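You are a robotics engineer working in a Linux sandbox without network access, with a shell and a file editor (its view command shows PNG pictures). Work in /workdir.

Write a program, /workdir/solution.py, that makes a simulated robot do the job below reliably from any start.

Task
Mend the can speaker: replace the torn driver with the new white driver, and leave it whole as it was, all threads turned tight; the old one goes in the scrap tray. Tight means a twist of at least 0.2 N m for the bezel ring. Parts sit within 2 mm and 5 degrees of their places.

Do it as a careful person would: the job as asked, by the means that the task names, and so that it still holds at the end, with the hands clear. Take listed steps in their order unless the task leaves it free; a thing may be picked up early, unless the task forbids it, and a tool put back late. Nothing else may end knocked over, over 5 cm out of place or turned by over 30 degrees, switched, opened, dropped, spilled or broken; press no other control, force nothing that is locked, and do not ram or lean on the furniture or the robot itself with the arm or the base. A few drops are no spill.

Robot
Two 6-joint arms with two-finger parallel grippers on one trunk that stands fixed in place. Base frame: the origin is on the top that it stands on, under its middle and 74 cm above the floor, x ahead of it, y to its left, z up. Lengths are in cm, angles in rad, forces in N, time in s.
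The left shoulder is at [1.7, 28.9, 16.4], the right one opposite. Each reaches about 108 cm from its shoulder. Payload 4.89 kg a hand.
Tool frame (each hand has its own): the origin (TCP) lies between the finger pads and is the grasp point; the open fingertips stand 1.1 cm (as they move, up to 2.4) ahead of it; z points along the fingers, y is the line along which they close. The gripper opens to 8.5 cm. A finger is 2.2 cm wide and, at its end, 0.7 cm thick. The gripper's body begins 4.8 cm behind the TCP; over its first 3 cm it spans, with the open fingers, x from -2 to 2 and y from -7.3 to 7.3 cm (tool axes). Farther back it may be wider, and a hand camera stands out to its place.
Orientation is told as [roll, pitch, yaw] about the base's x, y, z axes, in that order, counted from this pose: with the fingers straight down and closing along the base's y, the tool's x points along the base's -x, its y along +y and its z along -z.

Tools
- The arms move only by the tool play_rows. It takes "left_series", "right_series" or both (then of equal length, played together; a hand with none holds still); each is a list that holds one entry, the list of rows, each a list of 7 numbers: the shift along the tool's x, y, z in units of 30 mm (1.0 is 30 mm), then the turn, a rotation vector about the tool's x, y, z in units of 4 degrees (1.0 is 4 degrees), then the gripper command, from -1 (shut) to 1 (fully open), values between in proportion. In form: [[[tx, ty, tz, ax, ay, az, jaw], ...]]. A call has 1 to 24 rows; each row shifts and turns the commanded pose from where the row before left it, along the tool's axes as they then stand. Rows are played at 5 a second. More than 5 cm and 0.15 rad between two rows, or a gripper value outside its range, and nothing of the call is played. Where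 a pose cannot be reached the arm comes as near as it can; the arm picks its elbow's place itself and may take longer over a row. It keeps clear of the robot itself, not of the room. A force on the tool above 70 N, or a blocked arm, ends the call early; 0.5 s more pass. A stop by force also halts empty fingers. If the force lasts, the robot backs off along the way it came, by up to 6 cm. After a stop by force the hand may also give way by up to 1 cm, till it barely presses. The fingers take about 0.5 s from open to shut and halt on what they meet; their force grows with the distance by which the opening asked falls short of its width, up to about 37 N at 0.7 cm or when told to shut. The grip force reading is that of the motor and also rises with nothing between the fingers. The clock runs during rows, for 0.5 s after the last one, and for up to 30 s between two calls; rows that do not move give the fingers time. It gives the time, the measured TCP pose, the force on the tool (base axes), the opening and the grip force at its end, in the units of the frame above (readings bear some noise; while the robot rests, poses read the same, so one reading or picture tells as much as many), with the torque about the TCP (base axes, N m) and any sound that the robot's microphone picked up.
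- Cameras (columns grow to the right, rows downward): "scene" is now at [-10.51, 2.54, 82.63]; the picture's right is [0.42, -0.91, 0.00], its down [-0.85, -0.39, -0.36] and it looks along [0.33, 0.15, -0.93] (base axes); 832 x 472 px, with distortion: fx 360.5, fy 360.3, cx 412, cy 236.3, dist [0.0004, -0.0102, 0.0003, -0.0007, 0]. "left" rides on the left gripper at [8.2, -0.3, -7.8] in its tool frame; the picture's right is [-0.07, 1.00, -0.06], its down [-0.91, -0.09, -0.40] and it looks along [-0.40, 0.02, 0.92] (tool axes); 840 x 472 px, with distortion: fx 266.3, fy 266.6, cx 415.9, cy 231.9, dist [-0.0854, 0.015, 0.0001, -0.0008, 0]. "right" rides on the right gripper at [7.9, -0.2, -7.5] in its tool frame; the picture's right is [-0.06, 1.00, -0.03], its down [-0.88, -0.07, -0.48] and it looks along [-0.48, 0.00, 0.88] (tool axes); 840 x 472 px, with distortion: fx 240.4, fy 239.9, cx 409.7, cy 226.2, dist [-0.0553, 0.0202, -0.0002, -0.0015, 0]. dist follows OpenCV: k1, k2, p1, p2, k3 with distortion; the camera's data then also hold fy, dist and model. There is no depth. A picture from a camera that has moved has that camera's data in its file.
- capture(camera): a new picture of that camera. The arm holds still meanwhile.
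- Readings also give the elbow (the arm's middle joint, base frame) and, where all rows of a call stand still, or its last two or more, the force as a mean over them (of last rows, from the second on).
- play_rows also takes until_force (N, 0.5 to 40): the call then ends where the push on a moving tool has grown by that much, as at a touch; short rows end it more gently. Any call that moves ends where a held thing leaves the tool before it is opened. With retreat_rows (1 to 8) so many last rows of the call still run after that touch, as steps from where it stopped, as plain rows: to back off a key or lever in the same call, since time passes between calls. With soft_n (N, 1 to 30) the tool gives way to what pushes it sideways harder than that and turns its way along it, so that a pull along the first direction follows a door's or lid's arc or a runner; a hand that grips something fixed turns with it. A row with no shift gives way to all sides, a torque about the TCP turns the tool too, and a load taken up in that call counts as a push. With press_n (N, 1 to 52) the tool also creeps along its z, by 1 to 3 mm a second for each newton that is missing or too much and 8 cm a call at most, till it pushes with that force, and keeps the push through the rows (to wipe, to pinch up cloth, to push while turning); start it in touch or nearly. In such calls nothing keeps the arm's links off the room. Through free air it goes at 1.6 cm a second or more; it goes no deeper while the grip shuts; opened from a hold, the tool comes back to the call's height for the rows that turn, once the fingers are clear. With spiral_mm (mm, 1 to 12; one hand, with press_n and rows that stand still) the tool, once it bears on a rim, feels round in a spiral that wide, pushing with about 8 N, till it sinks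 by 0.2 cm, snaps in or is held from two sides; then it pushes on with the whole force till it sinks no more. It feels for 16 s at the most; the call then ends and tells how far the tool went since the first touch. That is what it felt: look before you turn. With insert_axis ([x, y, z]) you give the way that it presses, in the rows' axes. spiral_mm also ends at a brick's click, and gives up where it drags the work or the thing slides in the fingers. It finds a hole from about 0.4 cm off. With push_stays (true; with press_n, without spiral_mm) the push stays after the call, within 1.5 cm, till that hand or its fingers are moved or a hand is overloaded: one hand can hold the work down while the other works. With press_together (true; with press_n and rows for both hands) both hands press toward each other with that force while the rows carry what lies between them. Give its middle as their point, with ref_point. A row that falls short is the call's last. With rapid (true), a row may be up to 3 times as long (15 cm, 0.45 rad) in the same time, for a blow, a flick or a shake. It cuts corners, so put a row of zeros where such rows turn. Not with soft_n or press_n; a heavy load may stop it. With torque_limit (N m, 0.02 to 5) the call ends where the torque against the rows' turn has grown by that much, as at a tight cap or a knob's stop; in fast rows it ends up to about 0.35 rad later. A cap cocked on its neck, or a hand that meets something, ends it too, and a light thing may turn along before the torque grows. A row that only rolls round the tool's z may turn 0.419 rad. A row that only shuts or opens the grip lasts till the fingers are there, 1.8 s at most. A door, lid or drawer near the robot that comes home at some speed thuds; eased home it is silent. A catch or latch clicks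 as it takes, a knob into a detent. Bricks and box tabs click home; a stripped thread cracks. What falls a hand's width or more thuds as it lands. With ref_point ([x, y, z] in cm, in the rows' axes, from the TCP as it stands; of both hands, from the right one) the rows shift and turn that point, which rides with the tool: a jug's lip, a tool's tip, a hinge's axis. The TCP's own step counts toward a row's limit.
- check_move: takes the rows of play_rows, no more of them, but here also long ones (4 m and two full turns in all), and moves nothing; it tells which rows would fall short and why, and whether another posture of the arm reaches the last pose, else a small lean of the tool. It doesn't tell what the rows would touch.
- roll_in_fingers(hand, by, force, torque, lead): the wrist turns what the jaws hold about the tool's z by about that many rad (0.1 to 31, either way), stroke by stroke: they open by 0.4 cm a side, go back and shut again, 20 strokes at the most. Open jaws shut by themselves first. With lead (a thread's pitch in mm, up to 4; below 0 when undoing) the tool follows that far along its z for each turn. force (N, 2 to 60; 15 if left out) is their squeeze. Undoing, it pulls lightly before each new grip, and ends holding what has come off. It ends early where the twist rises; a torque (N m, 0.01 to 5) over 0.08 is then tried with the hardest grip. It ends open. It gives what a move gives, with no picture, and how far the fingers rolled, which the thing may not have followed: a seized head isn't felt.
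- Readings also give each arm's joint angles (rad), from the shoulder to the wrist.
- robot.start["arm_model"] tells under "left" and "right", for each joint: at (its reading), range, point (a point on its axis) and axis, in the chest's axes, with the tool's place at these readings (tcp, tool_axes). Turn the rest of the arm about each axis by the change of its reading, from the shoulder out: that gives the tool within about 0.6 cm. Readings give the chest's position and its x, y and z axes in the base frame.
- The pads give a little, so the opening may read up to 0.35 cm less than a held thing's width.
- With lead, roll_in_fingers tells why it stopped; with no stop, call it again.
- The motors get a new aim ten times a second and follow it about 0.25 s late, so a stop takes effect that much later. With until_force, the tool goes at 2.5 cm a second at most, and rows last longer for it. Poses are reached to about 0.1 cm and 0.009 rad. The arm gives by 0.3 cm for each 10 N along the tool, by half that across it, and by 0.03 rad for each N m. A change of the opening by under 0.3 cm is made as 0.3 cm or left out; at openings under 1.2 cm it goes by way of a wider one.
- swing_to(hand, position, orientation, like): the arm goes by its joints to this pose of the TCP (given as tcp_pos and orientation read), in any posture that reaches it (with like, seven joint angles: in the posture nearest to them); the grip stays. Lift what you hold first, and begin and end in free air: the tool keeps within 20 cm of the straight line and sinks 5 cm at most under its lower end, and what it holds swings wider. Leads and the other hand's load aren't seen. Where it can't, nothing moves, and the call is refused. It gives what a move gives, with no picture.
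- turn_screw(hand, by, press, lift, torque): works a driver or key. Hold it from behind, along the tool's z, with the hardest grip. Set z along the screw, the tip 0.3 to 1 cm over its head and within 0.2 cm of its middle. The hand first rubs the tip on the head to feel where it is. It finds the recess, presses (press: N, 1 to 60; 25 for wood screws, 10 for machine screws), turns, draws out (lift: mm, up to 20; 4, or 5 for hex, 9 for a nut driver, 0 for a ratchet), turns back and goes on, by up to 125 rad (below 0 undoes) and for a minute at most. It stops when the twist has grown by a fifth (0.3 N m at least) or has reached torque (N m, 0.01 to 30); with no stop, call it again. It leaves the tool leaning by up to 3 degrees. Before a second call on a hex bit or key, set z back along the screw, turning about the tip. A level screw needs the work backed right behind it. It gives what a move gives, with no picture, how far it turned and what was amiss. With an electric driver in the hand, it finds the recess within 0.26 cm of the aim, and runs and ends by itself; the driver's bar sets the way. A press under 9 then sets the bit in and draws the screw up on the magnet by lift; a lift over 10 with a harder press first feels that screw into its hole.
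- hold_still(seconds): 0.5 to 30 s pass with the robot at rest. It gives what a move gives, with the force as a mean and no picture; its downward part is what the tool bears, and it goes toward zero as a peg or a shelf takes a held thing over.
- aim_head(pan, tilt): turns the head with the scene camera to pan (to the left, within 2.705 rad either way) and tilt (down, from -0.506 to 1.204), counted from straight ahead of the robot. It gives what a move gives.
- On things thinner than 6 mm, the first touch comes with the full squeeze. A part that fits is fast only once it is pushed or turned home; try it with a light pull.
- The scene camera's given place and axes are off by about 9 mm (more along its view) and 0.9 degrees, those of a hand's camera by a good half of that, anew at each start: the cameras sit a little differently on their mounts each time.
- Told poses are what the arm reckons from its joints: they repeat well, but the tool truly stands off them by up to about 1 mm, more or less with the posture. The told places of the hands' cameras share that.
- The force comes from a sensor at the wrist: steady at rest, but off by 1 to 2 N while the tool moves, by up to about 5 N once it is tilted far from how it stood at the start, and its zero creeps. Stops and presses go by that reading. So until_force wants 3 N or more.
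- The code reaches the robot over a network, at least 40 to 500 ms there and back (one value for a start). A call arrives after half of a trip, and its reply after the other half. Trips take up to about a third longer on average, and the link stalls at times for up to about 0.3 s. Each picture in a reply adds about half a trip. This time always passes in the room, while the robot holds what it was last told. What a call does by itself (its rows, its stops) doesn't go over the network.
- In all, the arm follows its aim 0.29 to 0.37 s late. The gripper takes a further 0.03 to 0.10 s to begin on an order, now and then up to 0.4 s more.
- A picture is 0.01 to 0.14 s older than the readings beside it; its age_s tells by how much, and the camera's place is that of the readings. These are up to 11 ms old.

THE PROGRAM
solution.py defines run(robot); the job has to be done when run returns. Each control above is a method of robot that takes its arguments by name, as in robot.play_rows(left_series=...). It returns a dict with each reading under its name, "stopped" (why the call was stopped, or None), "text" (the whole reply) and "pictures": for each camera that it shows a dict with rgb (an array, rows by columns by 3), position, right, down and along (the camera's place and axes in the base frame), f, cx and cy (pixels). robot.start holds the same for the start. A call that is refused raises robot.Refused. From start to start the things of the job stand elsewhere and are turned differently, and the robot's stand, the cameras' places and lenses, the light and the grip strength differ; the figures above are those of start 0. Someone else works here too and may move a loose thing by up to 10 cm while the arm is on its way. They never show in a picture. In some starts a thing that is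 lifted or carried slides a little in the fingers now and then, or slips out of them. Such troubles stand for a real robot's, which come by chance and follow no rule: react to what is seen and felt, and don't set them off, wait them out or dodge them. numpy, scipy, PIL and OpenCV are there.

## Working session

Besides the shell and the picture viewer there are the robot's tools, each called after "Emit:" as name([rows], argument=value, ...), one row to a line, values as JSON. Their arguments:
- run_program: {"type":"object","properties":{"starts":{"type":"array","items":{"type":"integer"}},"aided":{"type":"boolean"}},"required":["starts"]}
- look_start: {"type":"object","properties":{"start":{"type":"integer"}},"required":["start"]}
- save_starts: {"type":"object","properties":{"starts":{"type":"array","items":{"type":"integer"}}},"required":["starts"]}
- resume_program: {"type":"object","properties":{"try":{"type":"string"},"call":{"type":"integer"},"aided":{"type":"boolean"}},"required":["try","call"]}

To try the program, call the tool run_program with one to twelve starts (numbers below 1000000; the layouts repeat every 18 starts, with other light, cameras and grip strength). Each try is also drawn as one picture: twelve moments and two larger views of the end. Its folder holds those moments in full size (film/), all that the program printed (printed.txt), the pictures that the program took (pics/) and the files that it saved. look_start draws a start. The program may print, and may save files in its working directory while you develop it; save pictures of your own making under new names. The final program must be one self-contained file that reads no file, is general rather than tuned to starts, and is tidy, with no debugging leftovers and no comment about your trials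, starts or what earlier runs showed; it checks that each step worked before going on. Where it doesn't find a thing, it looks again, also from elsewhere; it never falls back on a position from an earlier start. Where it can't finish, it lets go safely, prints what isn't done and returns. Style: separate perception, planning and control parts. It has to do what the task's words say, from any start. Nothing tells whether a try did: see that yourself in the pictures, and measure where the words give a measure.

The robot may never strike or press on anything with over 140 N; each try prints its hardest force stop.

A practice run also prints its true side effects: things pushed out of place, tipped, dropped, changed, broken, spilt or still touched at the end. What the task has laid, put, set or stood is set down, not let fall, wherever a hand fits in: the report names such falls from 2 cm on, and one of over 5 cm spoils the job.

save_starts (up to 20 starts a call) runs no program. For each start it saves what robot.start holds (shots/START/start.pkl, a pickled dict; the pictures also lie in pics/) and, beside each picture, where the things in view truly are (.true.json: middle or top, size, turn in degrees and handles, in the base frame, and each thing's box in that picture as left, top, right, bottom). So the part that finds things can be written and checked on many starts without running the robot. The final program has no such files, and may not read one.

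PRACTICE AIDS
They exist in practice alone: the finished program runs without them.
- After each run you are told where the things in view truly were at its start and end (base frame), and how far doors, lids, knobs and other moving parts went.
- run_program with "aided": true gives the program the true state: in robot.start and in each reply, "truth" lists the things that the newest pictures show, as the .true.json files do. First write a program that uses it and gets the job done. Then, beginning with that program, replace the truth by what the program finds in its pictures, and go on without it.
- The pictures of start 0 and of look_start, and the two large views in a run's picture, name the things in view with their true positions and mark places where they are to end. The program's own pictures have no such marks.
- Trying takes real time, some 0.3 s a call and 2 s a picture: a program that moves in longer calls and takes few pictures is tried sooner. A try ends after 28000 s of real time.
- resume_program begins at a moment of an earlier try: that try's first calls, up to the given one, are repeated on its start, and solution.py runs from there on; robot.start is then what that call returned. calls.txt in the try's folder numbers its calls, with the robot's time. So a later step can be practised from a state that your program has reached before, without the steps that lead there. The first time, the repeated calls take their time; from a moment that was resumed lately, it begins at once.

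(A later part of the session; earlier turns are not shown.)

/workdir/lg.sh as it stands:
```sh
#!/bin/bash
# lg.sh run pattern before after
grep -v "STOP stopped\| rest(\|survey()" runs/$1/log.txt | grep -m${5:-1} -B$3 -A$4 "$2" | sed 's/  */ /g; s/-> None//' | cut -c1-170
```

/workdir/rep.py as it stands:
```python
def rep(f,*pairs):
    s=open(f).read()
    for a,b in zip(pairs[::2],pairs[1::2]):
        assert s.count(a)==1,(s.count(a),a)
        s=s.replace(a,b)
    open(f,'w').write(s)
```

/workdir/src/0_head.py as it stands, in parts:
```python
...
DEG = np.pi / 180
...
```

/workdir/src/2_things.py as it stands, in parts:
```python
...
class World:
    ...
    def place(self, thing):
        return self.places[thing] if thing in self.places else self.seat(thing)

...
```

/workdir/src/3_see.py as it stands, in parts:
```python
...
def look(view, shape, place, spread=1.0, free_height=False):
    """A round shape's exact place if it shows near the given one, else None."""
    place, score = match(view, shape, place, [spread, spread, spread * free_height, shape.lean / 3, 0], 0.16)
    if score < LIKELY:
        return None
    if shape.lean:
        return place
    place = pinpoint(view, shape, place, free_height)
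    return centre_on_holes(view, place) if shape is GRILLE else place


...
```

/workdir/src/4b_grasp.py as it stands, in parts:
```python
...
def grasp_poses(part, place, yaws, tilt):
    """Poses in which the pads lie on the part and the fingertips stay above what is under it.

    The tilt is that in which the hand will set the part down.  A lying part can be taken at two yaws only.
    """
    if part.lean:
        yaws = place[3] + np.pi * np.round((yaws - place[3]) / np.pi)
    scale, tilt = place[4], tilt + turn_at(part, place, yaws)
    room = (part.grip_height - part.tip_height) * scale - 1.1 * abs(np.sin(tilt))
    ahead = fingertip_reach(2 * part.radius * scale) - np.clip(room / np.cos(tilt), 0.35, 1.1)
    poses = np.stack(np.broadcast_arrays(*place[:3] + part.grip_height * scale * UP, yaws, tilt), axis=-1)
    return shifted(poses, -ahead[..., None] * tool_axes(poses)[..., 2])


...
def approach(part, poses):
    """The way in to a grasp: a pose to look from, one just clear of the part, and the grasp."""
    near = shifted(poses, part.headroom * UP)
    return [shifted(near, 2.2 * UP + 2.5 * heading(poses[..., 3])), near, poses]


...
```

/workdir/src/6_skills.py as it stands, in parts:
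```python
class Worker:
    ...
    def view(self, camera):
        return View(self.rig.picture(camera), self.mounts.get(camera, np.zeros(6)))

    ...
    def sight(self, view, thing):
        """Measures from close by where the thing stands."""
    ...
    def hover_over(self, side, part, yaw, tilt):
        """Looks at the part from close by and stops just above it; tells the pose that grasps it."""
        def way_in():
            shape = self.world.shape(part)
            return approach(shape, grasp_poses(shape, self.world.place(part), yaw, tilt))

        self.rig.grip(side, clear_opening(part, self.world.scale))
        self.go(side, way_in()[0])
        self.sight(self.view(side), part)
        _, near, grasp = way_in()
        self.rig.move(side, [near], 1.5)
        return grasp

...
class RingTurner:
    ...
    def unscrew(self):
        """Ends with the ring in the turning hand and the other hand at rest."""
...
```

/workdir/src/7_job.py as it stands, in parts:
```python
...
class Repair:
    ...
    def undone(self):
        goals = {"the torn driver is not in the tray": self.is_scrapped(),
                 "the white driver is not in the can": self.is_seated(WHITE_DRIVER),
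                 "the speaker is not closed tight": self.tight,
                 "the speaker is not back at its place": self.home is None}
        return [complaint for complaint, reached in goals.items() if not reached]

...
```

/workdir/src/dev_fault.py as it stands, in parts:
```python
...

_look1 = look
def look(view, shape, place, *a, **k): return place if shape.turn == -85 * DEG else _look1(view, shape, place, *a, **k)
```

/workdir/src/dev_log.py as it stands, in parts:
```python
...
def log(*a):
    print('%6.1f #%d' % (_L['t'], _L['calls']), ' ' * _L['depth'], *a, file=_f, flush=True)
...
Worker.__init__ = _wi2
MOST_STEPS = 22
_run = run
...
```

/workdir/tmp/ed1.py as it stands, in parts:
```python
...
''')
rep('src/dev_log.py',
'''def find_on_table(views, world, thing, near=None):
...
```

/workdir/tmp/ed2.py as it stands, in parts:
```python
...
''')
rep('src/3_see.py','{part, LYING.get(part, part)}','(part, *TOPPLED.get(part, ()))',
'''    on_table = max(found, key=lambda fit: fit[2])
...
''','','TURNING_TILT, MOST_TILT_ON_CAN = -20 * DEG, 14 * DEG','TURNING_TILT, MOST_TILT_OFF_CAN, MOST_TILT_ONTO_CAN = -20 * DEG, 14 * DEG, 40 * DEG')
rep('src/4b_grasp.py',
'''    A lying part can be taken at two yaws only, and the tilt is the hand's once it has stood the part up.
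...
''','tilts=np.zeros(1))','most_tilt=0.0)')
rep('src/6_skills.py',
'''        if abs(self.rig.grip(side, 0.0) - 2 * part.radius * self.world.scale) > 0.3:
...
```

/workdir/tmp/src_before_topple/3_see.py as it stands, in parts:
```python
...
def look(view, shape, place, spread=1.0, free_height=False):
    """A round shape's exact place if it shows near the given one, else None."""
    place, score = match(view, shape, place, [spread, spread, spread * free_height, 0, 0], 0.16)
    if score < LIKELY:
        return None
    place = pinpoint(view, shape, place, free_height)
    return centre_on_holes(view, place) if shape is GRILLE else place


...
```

```bash
cd /workdir && for s in 146 147 149 151 154; do echo == $s; grep "truth white\|anywhere white\|take(.*white\|shut_on(.*white\|FAIL\|look white" runs/042_start$s/log.txt | sed -n '/practice/,$p' | sed 's/  */ /g; s/\[\[.*\]\]//; s/white driver//g; s/^ *[0-9.]* //' | cut -c1-100 | sed -n '2,19p'; done
```

```text
== 146
#207 truth  [12.2, 11.8, 1.3] yaw -86.0 tilt 63
#226 anywhere  pic 39 8 Lying [12.94 11.41 -0.36 -0.69 0.98] err [ 0.74 -0.39 1.44] 36s
#226 take(Carry(right* t50 -39>-40 [21. 16. -0.36]) )
#233 shut_on(right ) -> None w 4.23 [12.43 11.79 2.64 -0.69 -0.61] [-0.2 -0.5 -1.5]
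#248 truth  [21.6, 15.5, 0.9] yaw 123.0 tilt 180
#267 anywhere  pic 48 8 Round [21.72 15.43 -0.36 0. 0.98] err [ 0.12 -0.07 0.04] 15s
#267 take(Carry(left t55 40>45 [21. 16. -0.36]) )
#270 look  pic 56 moved [-0.18 0.03 0. ] err [-0.05 -0.04 0.04] score 0.85
#276 shut_on(left ) -> None w 2.55 [20.75 14.83 3.51 0.7 -0.61] [0.6 0.1 2.1]
#290 truth  [20.9, 16.3, 1.3] yaw -177.0 tilt 63
#309 anywhere  pic 57 8 Lying [20.96 15.57 -0.36 -1.61 0.98] err [ 0.06 -0.73 1.04] 17s
#309 take(Carry(left t-35 -92>-125 [21. 16. -0.36]) )
#312 look  pic 65 moved [-0.16 0. 0. ] err [-0.1 -0.73 1.04] score 0.73
#316 shut_on(left ) -> None w 4.20 [20.79 15.01 2.7 -1.61 0.48] [-0.5 0.2 1. ]
#331 truth  [21.0, 15.9, 0.9] yaw 154.0 tilt 0
#350 anywhere  pic 66 8 Round [21.14 15.92 -0.36 0. 0.98] err [0.14 0.02 0.04] 26s
#350 take(Carry(left t0 0>0 [17.14 3.06 3.46]) )
#353 look  pic 74 moved [-0.22 -0.04 0. ] err [-0.08 -0.02 0.04] score 0.98
== 147
#209 truth  [29.4, 8.3, 1.7] yaw -140.0 tilt 63
#228 anywhere  pic 40 8 Lying [29.75 7.57 -0.05 -1.24 1.06] err [ 0.35 -0.73 1.85] 31s
#228 take(Carry(right* t62 -71>-60 [23. 4. -0.05]) )
#238 shut_on(right ) -> None w 4.59 [29.6 7.93 3.2 -1.24 -0.4 ] [ 0.1 -1.5 3. ]
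#250 truth  [23.4, 3.6, 1.2] yaw 151.0 tilt 180
#269 anywhere  pic 49 8 Round [23.5 3.52 -0.05 0. 1.06] err [ 0.1 -0.08 0.05] 18s
#269 take(Carry(right t55 35>-50 [23. 4. -0.05]) )
#272 look  pic 57 moved [-0.19 0.03 0. ] err [-0.09 -0.05 0.05] score 0.85
#278 shut_on(right ) -> None w 2.81 [22.48 2.9 3.82 0.61 -0.61] [1.8 1.6 1.7]
#290 truth  [21.9, 3.5, 1.7] yaw 10.0 tilt 63
#309 anywhere  pic 58 8 Lying [21.2 4.02 -0.05 2.34 1.06] err [-0.7 0.52 1.75] 46s
#309 take(Carry(left t0 -46>-45 [23. 4. -0.05]) )
#312 look  pic 66 moved [0. 0. 0.] err [-0.7 0.52 1.75] score 0.96
#318 shut_on(left ) -> None w 4.51 [21.25 4.01 3.23 -0.81 0. ] [ 0.3 0. -0.4]
#332 truth  [23.6, 3.4, 1.7] yaw 12.0 tilt 63
#351 anywhere  pic 67 8 Lying [22.97 4. -0.05 2.34 1.06] err [-0.63 0.6 1.75] 27s
#351 take(Carry(right t35 -46>-45 [23. 4. -0.05]) )
#354 look  pic 75 moved [0. 0.16 0. ] err [-0.63 0.76 1.75] score 0.99
== 149
#219 anywhere  pic 40 7 Lying [ 19.31 -15.08 0.82 1.28 1.13] err [0.31 1.02 1.52] 30s
#219 take(Carry(right t12 73>50 [15. -6. -0.08]) )
#222 look  pic 47 moved [0. 0. 0.] err [0.31 1.02 1.52] score 0.85
#228 shut_on(right ) -> None w 4.86 [ 19.33 -14.93 4.19 1.28 0.21] [ 0.5 -0.2 0.2]
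#239 truth  [14.5, -6.7, 1.9] yaw -173.0 tilt 63
#255 anywhere  pic 48 7 Lying [15.1 -5.86 -0.08 0.86 1.13] err [0.6 0.84 1.62] 15s
#255 take(Carry(right t0 49>40 [15. -6. -0.08]) )
#258 look  pic 55 moved None err score 0.00
#258 FAIL sight() the  is not where it was
#278 anywhere  pic 56 7 Lying [15.1 -5.86 -0.08 0.86 1.13] err [0.6 0.84 1.62] 19s
#278 take(Carry(right t0 49>40 [15. -6. -0.08]) )
#281 look  pic 63 moved None err score 0.00
#281 FAIL sight() the  is not where it was
#301 anywhere  pic 64 7 Lying [15.1 -5.86 -0.08 0.86 1.13] err [0.6 0.84 1.62] 33s
#301 take(Carry(right t0 49>40 [15. -6. -0.08]) )
#304 look  pic 71 moved None err score 0.00
#304 FAIL sight() the  is not where it was
#324 anywhere  pic 72 7 Lying [15.1 -5.86 -0.08 0.86 1.13] err [0.6 0.84 1.62] 15s
== 151
#194 truth  [21.5, 24.3, 2.0] yaw 177.0 tilt 63
#213 anywhere  pic 39 8 Lying [21.95 23.31 0.07 -1.01 1.09] err [ 0.45 -0.99 1.67] 17s
#213 take(Carry(right* t62 -58>-65 [27. -8. -0.83]) )
#222 shut_on(right ) -> None w 4.67 [21.75 23.68 3.33 -1.01 -0.41] [0.4 0.2 0.1]
#257 anywhere  pic 48 8 Round [27.33 -8.76 -0.83 0. 1.09] err [ 5.83 -33.06 0.77] 17s
#257 take(Carry(left t55 30>35 [21. 22. 0.07]) )
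#260 look  pic 56 moved [ 0.09 -0.08 0. ] err [ 5.92 -33.14 0.77] score 0.87
#263 shut_on(left ) -> None w 2.85 [26.51 -9.35 3.22 0.53 -0.6 ] [ 1.5 -0.5 4.1]
#275 truth  [21.1, 21.4, 2.0] yaw -48.0 tilt 63
#294 anywhere  pic 57 8 Lying [20.55 20.41 0.07 -2.34 1.09] err [-0.55 -0.99 1.27] 19s
#294 FAIL planned( [] ) there is no room to move the 
#296 FAIL planned( [] ) there is no room to move the 
#298 FAIL planned( [] ) there is no room to move the 
#300 FAIL planned( [] ) there is no room to move the 
#302 FAIL planned( [] ) there is no room to move the 
#304 FAIL planned( [] ) there is no room to move the 
#306 FAIL planned( [] ) there is no room to move the 
#308 FAIL planned( [] ) there is no room to move the 
== 154
#188 truth  [9.0, -7.5, 1.2] yaw 18.0 tilt 63
#207 anywhere  pic 39 8 Lying [ 9.34 -8.18 -0.54 -1.24 1.01] err [ 0.34 -0.68 1.06] 35s
#207 take(Carry(left t12 -71>-35 [27. 4. -0.54]) )
#210 look  pic 47 moved [ 0. -0.16 0. ] err [ 0.34 -0.84 1.06] score 0.82
#214 shut_on(left ) -> None w 4.28 [ 9.45 -8.55 2.66 -1.16 0.21] [ 0.1 0.2 -0.7]
#228 truth  [26.3, 4.5, 1.2] yaw 50.0 tilt 63
#247 anywhere  pic 48 8 Lying [27.22 4.18 -0.54 -0.55 1.01] err [ 0.92 -0.32 1.16] 17s
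#247 take(Carry(right t-24 -32>-10 [27. 4. -0.54]) )
#250 look  pic 56 moved [-0.16 -0.16 0. ] err [ 0.76 -0.48 1.16] score 0.91
#256 shut_on(right ) -> None w 4.28 [27.57 3.55 2.39 -0.62 0.68] [-0.9 -1. 1. ]
#267 truth  [26.9, 3.9, 0.8] yaw 69.0 tilt 0
#286 anywhere  pic 57 8 Round [27.04 4.02 -0.54 0. 1.01] err [ 0.14 0.12 -0.04] 49s
#286 take(Carry(left t0 0>0 [19.23 3.5 3.4 ]) )
#289 look  pic 65 moved [-0.13 -0.1 0. ] err [ 0. 0.02 -0.04] score 0.98
#295 shut_on(left ) -> None w 4.40 [26.86 3.87 3.61 -0. 0. ] [-0.1 0.2 -0.4]
#298 truth  [21.7, 3.5, 10.4] yaw 69.0 tilt 0
#298 look  pic 66 moved [-0.05 -0.06 0. ] err [-0.09 -0.03 -0.08] score 0.98
#309 truth  [19.2, 3.4, 4.7] yaw 69.0 tilt 0
```

```bash
cd /workdir && cat > tmp/sl.py <<'EOF'
import glob,re,sys
for f in sorted(glob.glob('runs/0*/log.txt')):
    if f[5:8]<sys.argv[1]: continue
    out=[];odd=False
    for l in open(f):
        m=re.search(r' take\(.*\) (\w+)',l)
        if m: out.append(' '+m[1][0].upper())
        if ' unscrew(' in l: out.append(' B')
        m=re.search(r' lower\(.*-> (\S+)',l)
        if m:
            h=float(m[1]); out.append('%.1f'%h if out[-1][0]==' ' else '/%.1f'%h)
            if abs(h)>(0.55 if out[-2]==' B' else 0.22): odd=True; out.append('!')
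        if 'FAIL' in l and ('left the tool' in l or 'slid' in l or 'slipped' in l): out.append('<OUT>' if 'slid ' not in l else '<slid>'); odd=True
    if odd: print(f[5:-8],''.join(out))
EOF
python3 tmp/sl.py 034
```

```text
034_start104  C-0.0 B0.0 G0.0 T-0.0 W0.3! G-0.0 B0.4 C0.0
034_start106  C0.0 B4.3!/4.3!/4.2!/4.2!
034_start107  B2.7!/-0.0 G0.0 T-0.0 W-0.0 G-0.1 B0.4
034_start108  C0.0 B-0.1 G0.0 T0.0 W0.5! G0.3!/0.0 B0.4 C-0.0
034_start109  C1.8! B0.2 G0.0 T-0.0 W0.1 G-0.1 B0.5 C0.0
035_start113  C1.6! B-0.1 G0.1 T-0.0 W0.0 G0.1 B0.3 C0.0
035_start114  C0.0 B0.1 G0.0 T-0.0 W0.9!/0.9!/0.9!/0.9!/0.9!/0.9!/0.9!/0.9!/0.2 W-0.0 G-0.0 B0.3 C-0.0
035_start116  C0.0 B-0.1 G0.4! T-0.0 W0.0 G0.6!<OUT> G-0.5! B B1.3!/1.3!/1.3!/1.3!/1.3!/1.3!/1.3!/1.3!/1.3!
035_start118  B0.1 G0.1 T0.3! W W0.2! G-0.0 B0.2
035_start123  C0.1 B-0.0 G0.5! T-0.0 W0.0 G0.2!/0.1 B0.3 C0.0
036_start127  C0.0 B0.1 G0.0 T<OUT> W0.2! G-0.0 B0.2 C-0.0
036_start129  C-0.0 B2.7!/2.7!/2.7!/2.8!/0.0 G0.0 T-0.0 W-0.0 G-0.0 B0.3 C0.0
036_start132  C-0.0 B-0.0 G0.1 T0.0 W0.1 G-0.1 B0.3 C1.8!
036_start138  C-0.0 B0.0 G0.1 T<OUT> W0.0 G-0.0 B0.4 C-0.0
036_start139  C0.0 B0.1 G0.0 T-0.0 W0.1 G<slid>/0.6! G<slid>/0.0 G-0.0 B0.4 C0.1
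037_start142  C0.0 B0.1 G0.1 T0.5! W<OUT>
039_start150  C0.0 B0.1 G0.1 T0.0 W W<OUT>
039_start155  C-0.0 B0.1 G0.1 T0.0 W-0.0 G0.5!<slid>/0.6! G-0.1 B0.3 C0.0
039_start158  C1.6! B0.0 G0.0 T<OUT> T T T T T T T
039_start159  C0.0 B-0.0 G-0.0 T-0.0 W0.0 G0.2!/0.1 B0.5 C0.0
040_start158  C1.8! C0.0 B0.2 G0.0 T0.0 T<OUT> T0.5! W0.1 G-0.0 B1.8!/0.4! C0.0
041_start146  B0.0 G0.0 T T-0.2! W W W-0.1 W-0.0 G0.0 B0.3
041_start149  C0.0 B0.1 G0.1 T0.5! W
041_start156  C0.0 B-0.0 G0.0 T T-0.2! W-0.0 W0.0 G0.3!/0.0 B0.4 C0.0
042_start146  B0.0 G0.0 T-0.0 W W-0.6! W-0.1 W-0.1 W W-0.0 G-0.0 B0.4
042_start147  C0.0 B0.1 G0.1 T0.0 W W-1.0! W-0.1 W-0.2 W-0.0 W-0.0 G-0.1 B0.3 C0.0
042_start149  C0.0 B0.1 G0.1 T0.0 W W-0.3! W W W W W W W W W
042_start151  B0.1 G0.0 T-0.0 W W-1.0! W-0.1
042_start154  B0.0 G0.1 T0.0 W W-0.2! W-0.0 W-0.0 G<slid>/0.4! G-0.0 B1.4!/1.3!/0.2
```

```bash
cd /workdir && python3 - <<'EOF'
from rep import rep
rep('src/3_see.py','[spread, spread, spread * free_height, shape.lean / 3, 0]','[spread, spread, spread * free_height, 0, 0]',
'''    if shape.lean:
        return place
''','')
rep('src/6_skills.py','''        def way_in():
            shape = self.world.shape(part)
            return approach(shape, grasp_poses(shape, self.world.place(part), yaw, tilt))

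''','''        def way_in():
            return approach(shape, grasp_poses(shape, self.world.place(part), yaw, tilt))

        shape = self.world.shape(part)
''','''        self.sight(self.view(side), part)
''','''        if not shape.lean:
            self.sight(self.view(side), part)
''','Looks at the part from close by and stops','Looks at a standing part from close by and stops')
rep('src/4b_grasp.py','''        yaws = place[3] + np.pi * np.round((yaws - place[3]) / np.pi)
''','''        square = place[3] + np.pi * np.round((yaws - place[3]) / np.pi)
        yaws = np.clip(yaws, square - 10 * DEG, square + 10 * DEG)
''','A lying part can be taken at two yaws only.','A lying part is taken across its axis.')
rep('src/dev_fault.py','''_look1 = look
def look(view, shape, place, *a, **k): return place if shape.turn == -85 * DEG else _look1(view, shape, place, *a, **k)
''','')
rep('src/dev_log.py','MOST_STEPS = 22','MOST_STEPS = 24')
EOF
./build.sh log
```

```text
1917 solution.py
```

Emit:
run_program(starts=[160,161,162,163,164,165,166,167,168,169,170,171], aided=true)

```text
start 160: the program ran to its end; ended at 480 s after 252 calls; force stops 0; side effects: none; picture: runs/043_start160/film.png
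truly, at the start (base frame, cm): can speaker middle [13.9, -3.5, 2.9], turned 48.0 degrees; white driver middle [2.3, -15.1, 1.1], turned 127.0 degrees; domed grille middle [13.9, -3.5, 7.3], turned 48.0 degrees; bezel ring middle [13.9, -3.5, 6.6], turned 48.0 degrees; scrap top [15.3, 17.8, 0.1], turned 90.0 degrees
truly, at the end (base frame, cm): can speaker middle [1.6, 8.4, 2.8], turned 172.0 degrees; white driver middle [2.3, -15.1, 1.1], turned 127.0 degrees; domed grille middle [29.4, 11.8, 0.4], turned -176.0 degrees; bezel ring middle [23.2, 16.9, 1.1], turned 52.0 degrees; torn driver middle [29.4, 11.9, 2.3], turned -177.0 degrees; scrap top [15.3, 17.8, 0.1], turned 90.0 degrees; scrap tray middle [15.3, 17.8, 0.7], turned 90.0 degrees; spares board middle [12.4, -22.6, 0.2], turned 83.0 degrees
Trouble: the bezel ring found no firm stand
Trouble: the bezel ring found no firm stand
Trouble: the bezel ring found no firm stand
Trouble: the bezel ring found no firm stand
Trouble: the bezel ring found no firm stand
Trouble: the bezel ring found no firm stand
Trouble: the can is not where it was
Trouble: the can is not where it was
Trouble: the can is not where it was
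Trouble: the can is not where it was
Trouble: the can is not where it was
Trouble: the can is not where it was
Trouble: the can is not where it was
Trouble: the can is not where it was
Not done: the torn driver is not in the tray; the white driver is not in the can; the speaker is not closed tight; the speaker is not back at its place

start 161: the program ran to its end; ended at 631 s after 359 calls; force stops 0; side effects: none; picture: runs/043_start161/film.png
truly, at the start (base frame, cm): can speaker middle [24.0, 5.0, 2.3], turned -117.0 degrees; white driver middle [27.3, 11.0, 0.7], turned 72.0 degrees; domed grille middle [24.0, 5.0, 6.6], turned -117.0 degrees; bezel ring middle [24.0, 5.0, 6.0], turned -44.0 degrees; scrap top [15.8, -9.4, -0.3], turned -89.0 degrees; leaflet middle [44.9, 3.9, 11.9], turned -106.0 degrees; spares board middle [21.3, 30.0, -0.3], turned -81.0 degrees
truly, at the end (base frame, cm): can speaker middle [23.8, 5.1, 2.3], turned -115.0 degrees; domed grille middle [23.8, 5.1, 6.6], turned -121.0 degrees; bezel ring middle [23.8, 5.1, 6.0], turned -24.0 degrees; torn driver middle [15.9, -9.6, 1.1], turned -118.0 degrees; scrap top [15.7, -9.5, -0.3], turned -89.0 degrees; leaflet middle [44.9, 3.9, 11.9], turned -106.0 degrees; scrap tray middle [15.7, -9.5, 0.3], turned -89.0 degrees; spares board middle [21.3, 30.0, -0.3], turned -81.0 degrees
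The speaker is mended.

start 162: the program ran to its end; ended at 905 s after 444 calls; force stops 0; side effects: none; picture: runs/043_start162/film.png
truly, at the start (base frame, cm): can speaker middle [12.6, -0.5, 2.9], turned 111.0 degrees; white driver middle [3.9, -26.5, 2.2], turned 177.0 degrees; domed grille middle [12.6, -0.5, 6.9], turned 111.0 degrees; bezel ring middle [12.6, -0.5, 6.3], turned 111.0 degrees; scrap top [4.7, 19.8, 0.4], turned 97.0 degrees
truly, at the end (base frame, cm): can speaker middle [12.6, -0.5, 2.9], turned 104.0 degrees; domed grille middle [12.6, -0.5, 6.9], turned 109.0 degrees; bezel ring middle [12.6, -0.5, 6.3], turned -150.0 degrees; torn driver middle [4.8, 19.8, 1.7], turned 121.0 degrees; scrap top [4.7, 19.8, 0.4], turned 97.0 degrees; spares board middle [11.6, -22.9, 0.4], turned 78.0 degrees; full-range driver middle [27.0, -42.6, 1.3], turned 61.0 degrees; scrap tray middle [4.7, 19.8, 0.9], turned 97.0 degrees
Trouble: the grille has slid in the fingers
The speaker is mended.

start 163: the program ran to its end; ended at 729 s after 397 calls; force stops 0; side effects: none; picture: runs/043_start163/film.png
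truly, at the start (base frame, cm): can speaker middle [12.3, -4.3, 2.4], turned 67.0 degrees; white driver middle [-0.3, -12.3, 1.7], turned -153.0 degrees; domed grille middle [12.3, -4.3, 6.3], turned 67.0 degrees; bezel ring middle [12.3, -4.3, 5.7], turned 67.0 degrees; scrap top [12.4, 20.3, 0.0], turned 118.0 degrees
truly, at the end (base frame, cm): can speaker middle [12.2, -4.4, 2.4], turned 68.0 degrees; domed grille middle [12.2, -4.4, 6.3], turned 67.0 degrees; bezel ring middle [12.2, -4.4, 5.7], turned 98.0 degrees; torn driver middle [12.7, 20.5, 1.2], turned 77.0 degrees; scrap top [12.4, 20.3, 0.0], turned 118.0 degrees; scrap tray middle [12.4, 20.3, 0.5], turned 118.0 degrees; full-range driver middle [22.0, -38.9, 0.8], turned 95.0 degrees
The speaker is mended.

start 164: the program ran to its end; ended at 714 s after 380 calls; force stops 0; side effects: none; picture: runs/043_start164/film.png
truly, at the start (base frame, cm): can speaker middle [17.2, 3.0, 2.4], turned -117.0 degrees; white driver middle [18.1, 15.2, 0.9], turned -115.0 degrees; domed grille middle [17.2, 3.0, 6.3], turned -117.0 degrees; bezel ring middle [17.2, 3.0, 5.7], turned -117.0 degrees; scrap top [12.9, -10.4, 0.0], turned -67.0 degrees; leaflet middle [44.2, 11.0, 11.9], turned -88.0 degrees
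truly, at the end (base frame, cm): can speaker middle [17.3, 3.1, 2.4], turned -121.0 degrees; domed grille middle [17.4, 3.1, 6.3], turned -121.0 degrees; bezel ring middle [17.3, 3.1, 5.7], turned -85.0 degrees; torn driver middle [12.8, -10.6, 1.3], turned -118.0 degrees; scrap top [12.9, -10.5, 0.0], turned -67.0 degrees; leaflet middle [44.2, 11.0, 11.9], turned -88.0 degrees; scrap tray middle [12.9, -10.5, 0.6], turned -67.0 degrees; spares board middle [23.3, 36.8, 0.1], turned -126.0 degrees
The speaker is mended.

start 165: the program ran to its end; ended at 753 s after 404 calls; force stops 0; side effects: none; picture: runs/043_start165/film.png
truly, at the start (base frame, cm): can speaker middle [20.5, 15.4, 2.9], turned -71.0 degrees; white driver middle [24.1, 4.0, 1.2], turned -98.0 degrees; domed grille middle [20.5, 15.4, 7.1], turned -71.0 degrees; bezel ring middle [20.5, 15.4, 6.5], turned 83.0 degrees; scrap top [15.7, -9.9, 0.2], turned -78.0 degrees; leaflet middle [46.2, 6.1, 12.7], turned -95.0 degrees; spares board middle [22.4, 29.9, 0.4], turned -81.0 degrees
truly, at the end (base frame, cm): can speaker middle [20.5, 15.4, 2.9], turned -73.0 degrees; domed grille middle [20.5, 15.5, 7.1], turned -74.0 degrees; bezel ring middle [20.5, 15.4, 6.5], turned 146.0 degrees; torn driver middle [15.5, -8.7, 1.6], turned -71.0 degrees; scrap top [15.8, -9.9, 0.2], turned -78.0 degrees; leaflet middle [46.2, 6.1, 12.7], turned -95.0 degrees; spares board middle [22.4, 29.9, 0.4], turned -81.0 degrees; scrap tray middle [15.8, -9.9, 0.8], turned -78.0 degrees
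The speaker is mended.

start 166: the program ran to its end; ended at 760 s after 391 calls; force stops 0; side effects: none; picture: runs/043_start166/film.png
truly, at the start (base frame, cm): can speaker middle [10.4, 9.7, 2.4], turned 50.0 degrees; white driver middle [13.6, -22.5, 1.7], turned -104.0 degrees; domed grille middle [10.4, 9.7, 6.4], turned 50.0 degrees; bezel ring middle [10.4, 9.7, 5.8], turned 98.0 degrees; scrap top [3.9, 21.9, -0.1], turned 42.0 degrees
truly, at the end (base frame, cm): can speaker middle [10.4, 9.6, 2.4], turned 50.0 degrees; domed grille middle [10.4, 9.6, 6.4], turned 50.0 degrees; bezel ring middle [10.4, 9.6, 5.8], turned 171.0 degrees; torn driver middle [3.8, 21.9, 1.2], turned 51.0 degrees; scrap top [3.9, 21.9, -0.1], turned 42.0 degrees; spares board middle [10.2, -19.0, -0.1], turned 83.0 degrees; full-range driver middle [22.1, -40.0, 0.8], turned 115.0 degrees; scrap tray middle [3.9, 21.9, 0.4], turned 42.0 degrees
The speaker is mended.

start 167: the program ran to its end; ended at 740 s after 383 calls; force stops 0; side effects: none; picture: runs/043_start167/film.png
truly, at the start (base frame, cm): can speaker middle [13.1, 2.5, 3.2], turned 61.0 degrees; white driver middle [16.7, -10.3, 1.4], turned 156.0 degrees; domed grille middle [13.1, 2.5, 7.7], turned 61.0 degrees; bezel ring middle [13.1, 2.5, 7.0], turned 61.0 degrees; scrap top [7.2, 22.5, 0.3], turned 118.0 degrees
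truly, at the end (base frame, cm): 
The speaker is mended.

start 168: the program ran to its end; ended at 741 s after 394 calls; force stops 0; side effects: none; picture: runs/043_start168/film.png
truly, at the start (base frame, cm): can speaker middle [10.3, 5.4, 2.3], turned 35.0 degrees; white driver middle [3.5, -18.9, 1.5], turned -48.0 degrees; domed grille middle [10.3, 5.4, 6.3], turned 35.0 degrees; bezel ring middle [10.3, 5.4, 5.7], turned 35.0 degrees; scrap top [14.5, 19.3, -0.2], turned 79.0 degrees
truly, at the end (base frame, cm): can speaker middle [10.3, 5.4, 2.3], turned 32.0 degrees; domed grille middle [10.3, 5.4, 6.3], turned 32.0 degrees; bezel ring middle [10.3, 5.4, 5.7], turned 165.0 degrees; torn driver middle [14.1, 17.0, 1.1], turned 35.0 degrees; scrap top [14.5, 19.3, -0.2], turned 79.0 degrees; scrap tray middle [14.5, 19.3, 0.3], turned 79.0 degrees; spares board middle [12.2, -17.4, -0.2], turned 88.0 degrees
The speaker is mended.

start 169: the program ran to its end; ended at 642 s after 361 calls; force stops 0; side effects: none; picture: runs/043_start169/film.png
truly, at the start (base frame, cm): can speaker middle [21.1, 5.4, 2.3], turned -62.0 degrees; white driver middle [13.2, 22.9, 1.5], turned -119.0 degrees; domed grille middle [21.1, 5.4, 6.7], turned -62.0 degrees; bezel ring middle [21.1, 5.4, 6.0], turned -62.0 degrees; scrap top [14.5, -9.6, -0.4], turned -129.0 degrees; leaflet middle [42.4, 14.1, 12.2], turned -105.0 degrees
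truly, at the end (base frame, cm): can speaker middle [21.1, 5.3, 2.3], turned -63.0 degrees; domed grille middle [21.1, 5.3, 6.7], turned -55.0 degrees; bezel ring middle [21.1, 5.3, 6.0], turned 38.0 degrees; torn driver middle [14.5, -9.6, 1.0], turned -61.0 degrees; scrap top [14.5, -9.6, -0.4], turned -129.0 degrees; leaflet middle [42.4, 14.1, 12.2], turned -105.0 degrees; spares board middle [17.6, 26.1, -0.3], turned -82.0 degrees; scrap tray middle [14.5, -9.6, 0.2], turned -129.0 degrees
Trouble: the grille has slid in the fingers
The speaker is mended.

start 170: the program ran to its end; ended at 749 s after 394 calls; force stops 0; side effects: none; picture: runs/043_start170/film.png
truly, at the start (base frame, cm): can speaker middle [9.5, 8.7, 2.4], turned -100.0 degrees; white driver middle [14.4, -2.5, 0.9], turned 32.0 degrees; domed grille middle [9.5, 8.7, 6.4], turned -100.0 degrees; bezel ring middle [9.5, 8.7, 5.8], turned -34.0 degrees; scrap top [12.2, -17.4, 0.0], turned -78.0 degrees; leaflet middle [40.1, 5.6, 12.5], turned -98.0 degrees; spares board middle [18.3, 21.3, 0.0], turned -57.0 degrees
truly, at the end (base frame, cm): can speaker middle [9.4, 8.8, 2.4], turned -103.0 degrees; domed grille middle [9.5, 8.7, 6.4], turned -103.0 degrees; bezel ring middle [9.4, 8.8, 5.8], turned -53.0 degrees; torn driver middle [11.7, -15.2, 1.2], turned -101.0 degrees; scrap top [12.2, -17.4, 0.0], turned -78.0 degrees; leaflet middle [40.1, 5.6, 12.5], turned -98.0 degrees; spares board middle [18.3, 21.3, 0.0], turned -57.0 degrees; scrap tray middle [12.2, -17.4, 0.5], turned -78.0 degrees
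The speaker is mended.

start 171: the program ran to its end; ended at 777 s after 448 calls; force stops 0; side effects: none; picture: runs/043_start171/film.png
truly, at the start (base frame, cm): can speaker middle [9.7, -7.3, 2.1], turned -137.0 degrees; white driver middle [15.0, -2.8, 0.6], turned -172.0 degrees; domed grille middle [9.7, -7.3, 6.0], turned -137.0 degrees; bezel ring middle [9.7, -7.3, 5.4], turned -137.0 degrees; scrap top [10.3, -21.7, -0.3], turned -81.0 degrees; leaflet middle [37.1, 4.8, 12.6], turned -95.0 degrees
truly, at the end (base frame, cm): can speaker middle [9.7, -7.3, 2.1], turned -144.0 degrees; domed grille middle [9.6, -7.3, 6.0], turned -143.0 degrees; bezel ring middle [9.7, -7.3, 5.4], turned -115.0 degrees; torn driver middle [10.2, -21.9, 1.0], turned -147.0 degrees; scrap top [10.3, -21.7, -0.3], turned -81.0 degrees; leaflet middle [37.1, 4.8, 12.6], turned -95.0 degrees; spares board middle [13.2, 23.1, -0.2], turned -66.0 degrees; scrap tray middle [10.3, -21.7, 0.3], turned -81.0 degrees
The speaker is mended.
```

```bash
cd /workdir && ./lg.sh 043_start160 "FAIL" 42 30 | cut -c1-165; ./lg.sh 034_start106 "lower(.*4\.[23]" 24 1 | cut -c1-165;  grep -h " truth\|END" runs/034_start106/log.txt | tail -4 | cut -c1-400
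```

```text
 131.1 #76 -> -0.02 
 131.1 #76 Vise(right t63 y-35 -80..10)
 131.1 #76 close_in()
 131.1 #76 reach_for(right can -0.61 1.10)
 135.4 #78 go(right [17.63 -7.88 12.79 -0.61 1.1 ])  
 135.4 #79 sight(can)
 135.4 #79 look can pic 29 moved [0.01 0.03 0. ] err [-0.06 0.07 -0.1 ] score 0.90
 146.2 #85 shut_on(right can)  w 6.03 [15.63 -6.52 2.45 -0.61 1.1 ] [-0.9 3.9 1.6]
 150.2 #87 go(left [14.8 -5.94 11.13 -0.61 -0.35])  
 152.5 #88 unscrew()
 156.7 #90 shut_on(left bezel ring)  w 6.09 [14.96 -5.88 7.76 -1.39 -0.35] [2. 1.3 1. ]
 160.5 #91 stroke(-1.40 0.17 0.00 0.10 1.50) -> [1.56 False] F[2.9 0.6 2.1] M[ 0.21 -0.02 0.02] u[1.8 1.2 1.1] -0.08 | F[-2.2 2.6 2.4] M[-0.28 -0.24 0.5 ]
 167.3 #94 shut_on(left bezel ring)  w 6.03 [14.92 -5.85 7.78 -1.39 -0.35] [5.1 1.9 3.4]
 171.0 #95 stroke(-1.40 0.17 0.05 0.10 1.50) -> [1.57 False] F[4.2 0.8 1.3] M[ 0.21 -0.2 0.02] u[1.8 1.2 1.1] -0.07 | F[-4.2 0.7 3. ] M[-0.23 -0.13 0.52]
 177.6 #98 shut_on(left bezel ring)  w 6.00 [14.93 -5.84 7.77 -1.4 -0.35] [3.9 2.2 2.8]
 181.4 #99 stroke(-1.40 0.17 0.10 0.10 1.50) -> [1.57 False] F[6.2 3.5 1.4] M[ 0.2 -0.2 0.05] u[1. 1.5 1.2] -0.03 | F[-4.8 1. 3.9] M[ 0. -0.18 0.46]
 188.4 #102 shut_on(left bezel ring)  w 6.00 [14.86 -5.95 7.92 -1.39 -0.35] [6.3 4.7 3.1]
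 192.2 #103 stroke(-1.40 0.17 0.15 0.10 1.50) -> [1.56 False] F[5. 4.3 4.9] M[ 0.24 -0.31 0.02] u[2.2 1.3 1. ] -0.09 | F[-4.7 1.6 2.9] M[-0.11 -0.05 0.45]
 198.7 #106 shut_on(left bezel ring)  w 6.03 [14.87 -5.89 7.81 -1.39 -0.35] [6. 5.2 3.8]
 202.5 #107 stroke(-1.40 0.17 0.20 0.10 1.50) -> [1.57 False] F[ 5.1 3.9 -1.2] M[ 0.1 -0.32 0.02] u[1.2 0.8 1.1] -0.03 | F[-4.3 2.6 3.3] M[ 0.05 -0.17 0.55]
 209.7 #110 shut_on(left bezel ring)  w 6.03 [14.86 -5.89 8.11 -1.39 -0.35] [7.2 2.1 2.6]
 213.5 #111 stroke(-1.40 0.17 0.25 0.10 1.50) -> [1.57 False] F[6. 5. 6.2] M[ 0.21 -0.27 0.03] u[1.3 0.9 0.9] -0.05 | F[-5. 1.9 3.2] M[-0.03 -0.21 0.48]
 220.5 #114 shut_on(left bezel ring)  w 6.03 [14.84 -5.91 7.84 -1.4 -0.34] [6.6 2.6 2.5]
 224.3 #115 stroke(-1.40 0.17 0.30 0.10 1.50) -> [1.57 False] F[ 6.4 0.4 -4.8] M[ 0.14 -0.29 0.01] u[1.5 1.8 0.7] -0.07 | F[-6.1 2.6 4.2] M[-0.14 -0.29 0.51]
 231.3 #118 shut_on(left bezel ring)  w 6.03 [14.88 -5.92 8.24 -1.39 -0.35] [6.9 1.6 2.6]
 235.0 #119 stroke(-1.40 0.17 0.35 0.10 1.50) -> [1.57 False] F[5.5 3.8 5.4] M[ 0.32 -0.24 0.08] u[2. 1.1 1.2] -0.08 | F[-4.6 1.6 3.5] M[-0.05 -0.12 0.41]
 236.0 #120 pull() -> 0.30 
 237.0 #121 pull() -> 2.80 
 237.9 #122 pull() -> 2.90 
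 238.9 #123 pull() -> 3.10 
 239.9 #124 pull() -> 3.20 
 239.9 #124 comes_off() -> True 
 247.2 #127 go(right [ 30. -16. 36. -0. 0.5])  
 247.2 #127 glance(right)
 247.2 #128 truth bezel ring [14.9, -6.1, 9.4] yaw 43.0 tilt 2
 247.2 #128 put_aside(bezel ring)
 247.2 #128 planned(bezel ring [] [[ 23. -10. -0.4 0. 1.11] [23. -2. -0.4 0. 1.11] [23. 0. -0.4 0. 1.11]]) -> Carry(left t-20 10>0 [23. 0. -0.4]) 
 247.2 #128 move(bezel ring Carry(left t-20 10>0 [23. 0. -0.4]))
 247.2 #128 set_down(Carry(left t-20 10>0 [23. 0. -0.4]))
 250.9 #129 go(left [22.8 0.06 5.58 0. -0.35])  
 254.0 #132 touch(left 4.96) -> 5.54 F[ 0.6 -0.8 1. ] M[0.17 0.06 0.05]
 254.0 #132 lower([22.8 0.06 2.18 0. -0.35]) -> 3.36 
 255.2 #133 FAIL set_down(Carry(left t-20 10>0 [23. 0. -0.4])) the bezel ring found no firm stand
 255.2 #133 recover()
 255.2 #133 note_loss()
 255.2 #133 -> False 
 255.2 #133 put_aside(bezel ring)
 255.2 #133 planned(bezel ring [] [[ 23. -10. -0.4 0. 1.11] [ 25. -10. -0.4 0. 1.11] [ 25. -12. -0.4 0. 1.11]]) -> Carry(left t-20 10>15 [ 25. -10. -0.4]) 
 255.2 #133 move(bezel ring Carry(left t-20 10>15 [ 25. -10. -0.4]))
 255.2 #133 set_down(Carry(left t-20 10>15 [ 25. -10. -0.4]))
 258.1 #134 go(left [ 24.8 -10. 5.58 0.26 -0.35])  
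 261.5 #136 touch(left 4.85) -> 4.33 F[-0.5 -0.4 4.5] M[ 0.28 -0.04 0.07]
 261.5 #136 lower([ 24.8 -10. 2.18 0.26 -0.35]) -> 2.15 
 262.6 #137 FAIL set_down(Carry(left t-20 10>15 [ 25. -10. -0.4])) the bezel ring found no firm stand
 262.6 #137 recover()
 262.6 #137 note_loss()
 262.6 #137 -> False 
 262.6 #137 put_aside(bezel ring)
 262.6 #137 planned(bezel ring [] [[15. 4. -0.4 0. 1.11] [ 17. -20. 0.5 0. 1.11] [15. 6. -0.4 0. 1.11]]) -> Carry(left t-20 10>-95 [15. 6. -0.4]) 
 262.6 #137 move(bezel ring Carry(left t-20 10>-95 [15. 6. -0.4]))
 262.6 #137 set_down(Carry(left t-20 10>-95 [15. 6. -0.4]))
 267.8 #138 go(left [15.07 6.19 5.58 -1.66 -0.35])  
 272.3 #141 touch(left 4.76) -> 4.29 F[1.2 1.8 8. ] M[-0.08 0.15 -0.02]
 272.3 #141 lower([15.07 6.19 2.18 -1.66 -0.35]) -> 2.11 
 273.5 #142 FAIL set_down(Carry(left t-20 10>-95 [15. 6. -0.4])) the bezel ring found no firm stand
 273.5 #142 recover()
 273.5 #142 note_loss()
 273.5 #142 -> False 
 273.5 #142 put_aside(bezel ring)
 273.5 #142 planned(bezel ring [] [[ 17. -20. 0.5 0. 1.11] [ 15. -20. 0.5 0. 1.11] [ 25. -22. -0.4 0. 1.11]]) -> Carry(left t-20 10>-25 [ 27. -20. -0.4]) 
 273.5 #142 move(bezel ring Carry(left t-20 10>-25 [ 27. -20. -0.4]))
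 273.5 #142 set_down(Carry(left t-20 10>-25 [ 27. -20. -0.4]))
 280.7 #144 go(left [ 26.84 -19.87 5.58 -0.44 -0.35])  
 158.6 #80 stroke(-1.22 0.35 0.00 0.10 1.50) -> [1.57 False] F[1.9 1.2 4.4] M[-0.11 0.26 -0.09] u[ 0. -0.6 0.2] 0.01 | F[-1. -5.3 0.8] M[ 0.17 -0.05 -0.29]
 165.7 #83 shut_on(left bezel ring)  w 6.09 [14.92 -5.88 7.81 -1.22 -0.35] [ 3.2 -0.2 0.1]
 169.8 #84 stroke(-1.22 0.35 0.05 0.10 1.50) -> [1.57 False] F[4.9 3. 4.2] M[ 0.06 0.02 -0.06] u[ 0.6 -0.3 0.4] -0.01 | F[-4.2 -3.9 1.9] M[ 0.08 -0.13 -0.29]
 176.9 #87 shut_on(left bezel ring)  w 6.12 [14.86 -5.96 7.95 -1.22 -0.35] [2.3 1.9 3.5]
 180.8 #88 stroke(-1.22 0.35 0.10 0.10 1.50) -> [1.57 False] F[6.3 6.6 8.3] M[ 0.31 -0.11 -0.04] u[ 0.2 -0.5 -0.1] 0.00 | F[-5. -6.1 2. ] M[ 0.33 -0.26 -0.39]
 188.4 #91 shut_on(left bezel ring)  w 6.12 [14.81 -6.01 7.86 -1.21 -0.35] [4.5 3.6 1.8]
 192.3 #92 stroke(-1.22 0.35 0.15 0.10 1.50) -> [1.56 False] F[6.7 4.4 4.5] M[ 0.21 -0.14 -0.07] u[ 0.6 -0.2 -0.2] -0.02 | F[-5.8 -5.4 2.5] M[ 0.29 -0.22 -0.46]
 199.4 #95 shut_on(left bezel ring)  w 6.12 [14.84 -5.99 8.01 -1.21 -0.35] [5.5 2.6 3. ]
 203.3 #96 stroke(-1.22 0.35 0.20 0.10 1.50) -> [1.57 False] F[8.7 8.8 8.9] M[-0.01 0.01 -0.06] u[-0.6 0. -0.5] 0.05 | F[-6.1 -7.3 3.9] M[ 0.6 -0.2 -0.47]
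 210.8 #99 shut_on(left bezel ring)  w 6.12 [14.82 -6.04 7.95 -1.22 -0.35] [5.3 2.6 2.7]
 214.8 #100 stroke(-1.22 0.35 0.25 0.10 1.50) -> [1.56 False] F[11. 4.7 3.4] M[-0.04 -0.02 -0.05] u[ 0.4 -0.2 -0.2] 0.00 | F[-7.4 -5.5 3.3] M[ 0.46 -0.23 -0.34]
 222.9 #103 shut_on(left bezel ring)  w 6.12 [14.75 -6.02 8.22 -1.22 -0.35] [8.8 4.6 4.7]
 226.9 #104 stroke(-1.22 0.35 0.30 0.10 1.50) -> [1.56 False] F[ 7.5 7.4 12. ] M[ 0.21 0.06 -0.04] u[-0.1 -0.3 0.1] 0.01 | F[-7.3 -6.4 2.9] M[ 0.39 -0.21 -0.44]
 228.0 #105 pull() -> -3.70 
 229.2 #106 pull() -> 0.80 
 229.2 #106 comes_off() -> True 
 239.3 #109 go(right [ 30. -16. 36. -0. 0.5])  
 239.3 #109 put_aside(bezel ring)
 239.3 #109 planned(bezel ring [] [[ 23. -10. -0.32 0. 1.11] [23. -2. -0.32 0. 1.11] [19. 2. -0.32 0. 1.11]]) -> Carry(left t-20 20>35 [25. -6. -0.32]) 
 239.3 #109 move(bezel ring Carry(left t-20 20>35 [25. -6. -0.32]))
 239.3 #109 set_down(Carry(left t-20 20>35 [25. -6. -0.32]))
 240.6 #110 go(right [ 30. -16. 36. -0. 0.5])  
 243.9 #111 go(left [24.72 -6.11 5.17 0.61 -0.35])  
 249.9 #116 touch(left 5.81) -> 6.08 F[ 1.3 -0.4 3. ] M[ 0.09 0.23 -0.01]
 249.9 #116 lower([24.72 -6.11 1.77 0.61 -0.35]) -> 4.31 
 251.2 #117 FAIL set_down(Carry(left t-20 20>35 [25. -6. -0.32])) the left hand was held up (the bezel ring found no firm stand)
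 123.8 #64      truth can speaker [15.1, -6.1, 2.9] yaw 48.0 tilt 0
 123.8 #64      truth domed grille [15.1, -6.1, 7.3] yaw 48.0 tilt 0
 123.8 #64      truth bezel ring [15.1, -6.1, 6.6] yaw 48.0 tilt 0
 295.1 #147  END [('can speaker', [15.1, -6.1, 2.9], 48.0, 0), ('white driver', [2.3, -15.1, 1.1], 127.0, 0), ('domed grille', [15.1, -6.1, 7.3], 48.0, 0), ('bezel ring', [15.1, -6.1, 6.6], 48.0, 0), ('scrap', None, 90.0, None), ('scrap tray', [15.3, 17.8, 0.7], 90.0, 0), ('spares board', [12.4, -22.6, 0.2], 83.0, 0), ('leaflet', [-17.0, 1.2, 12.5], 78.0, 0), ('full-range driver', [16.9, -48.8, 1.
```

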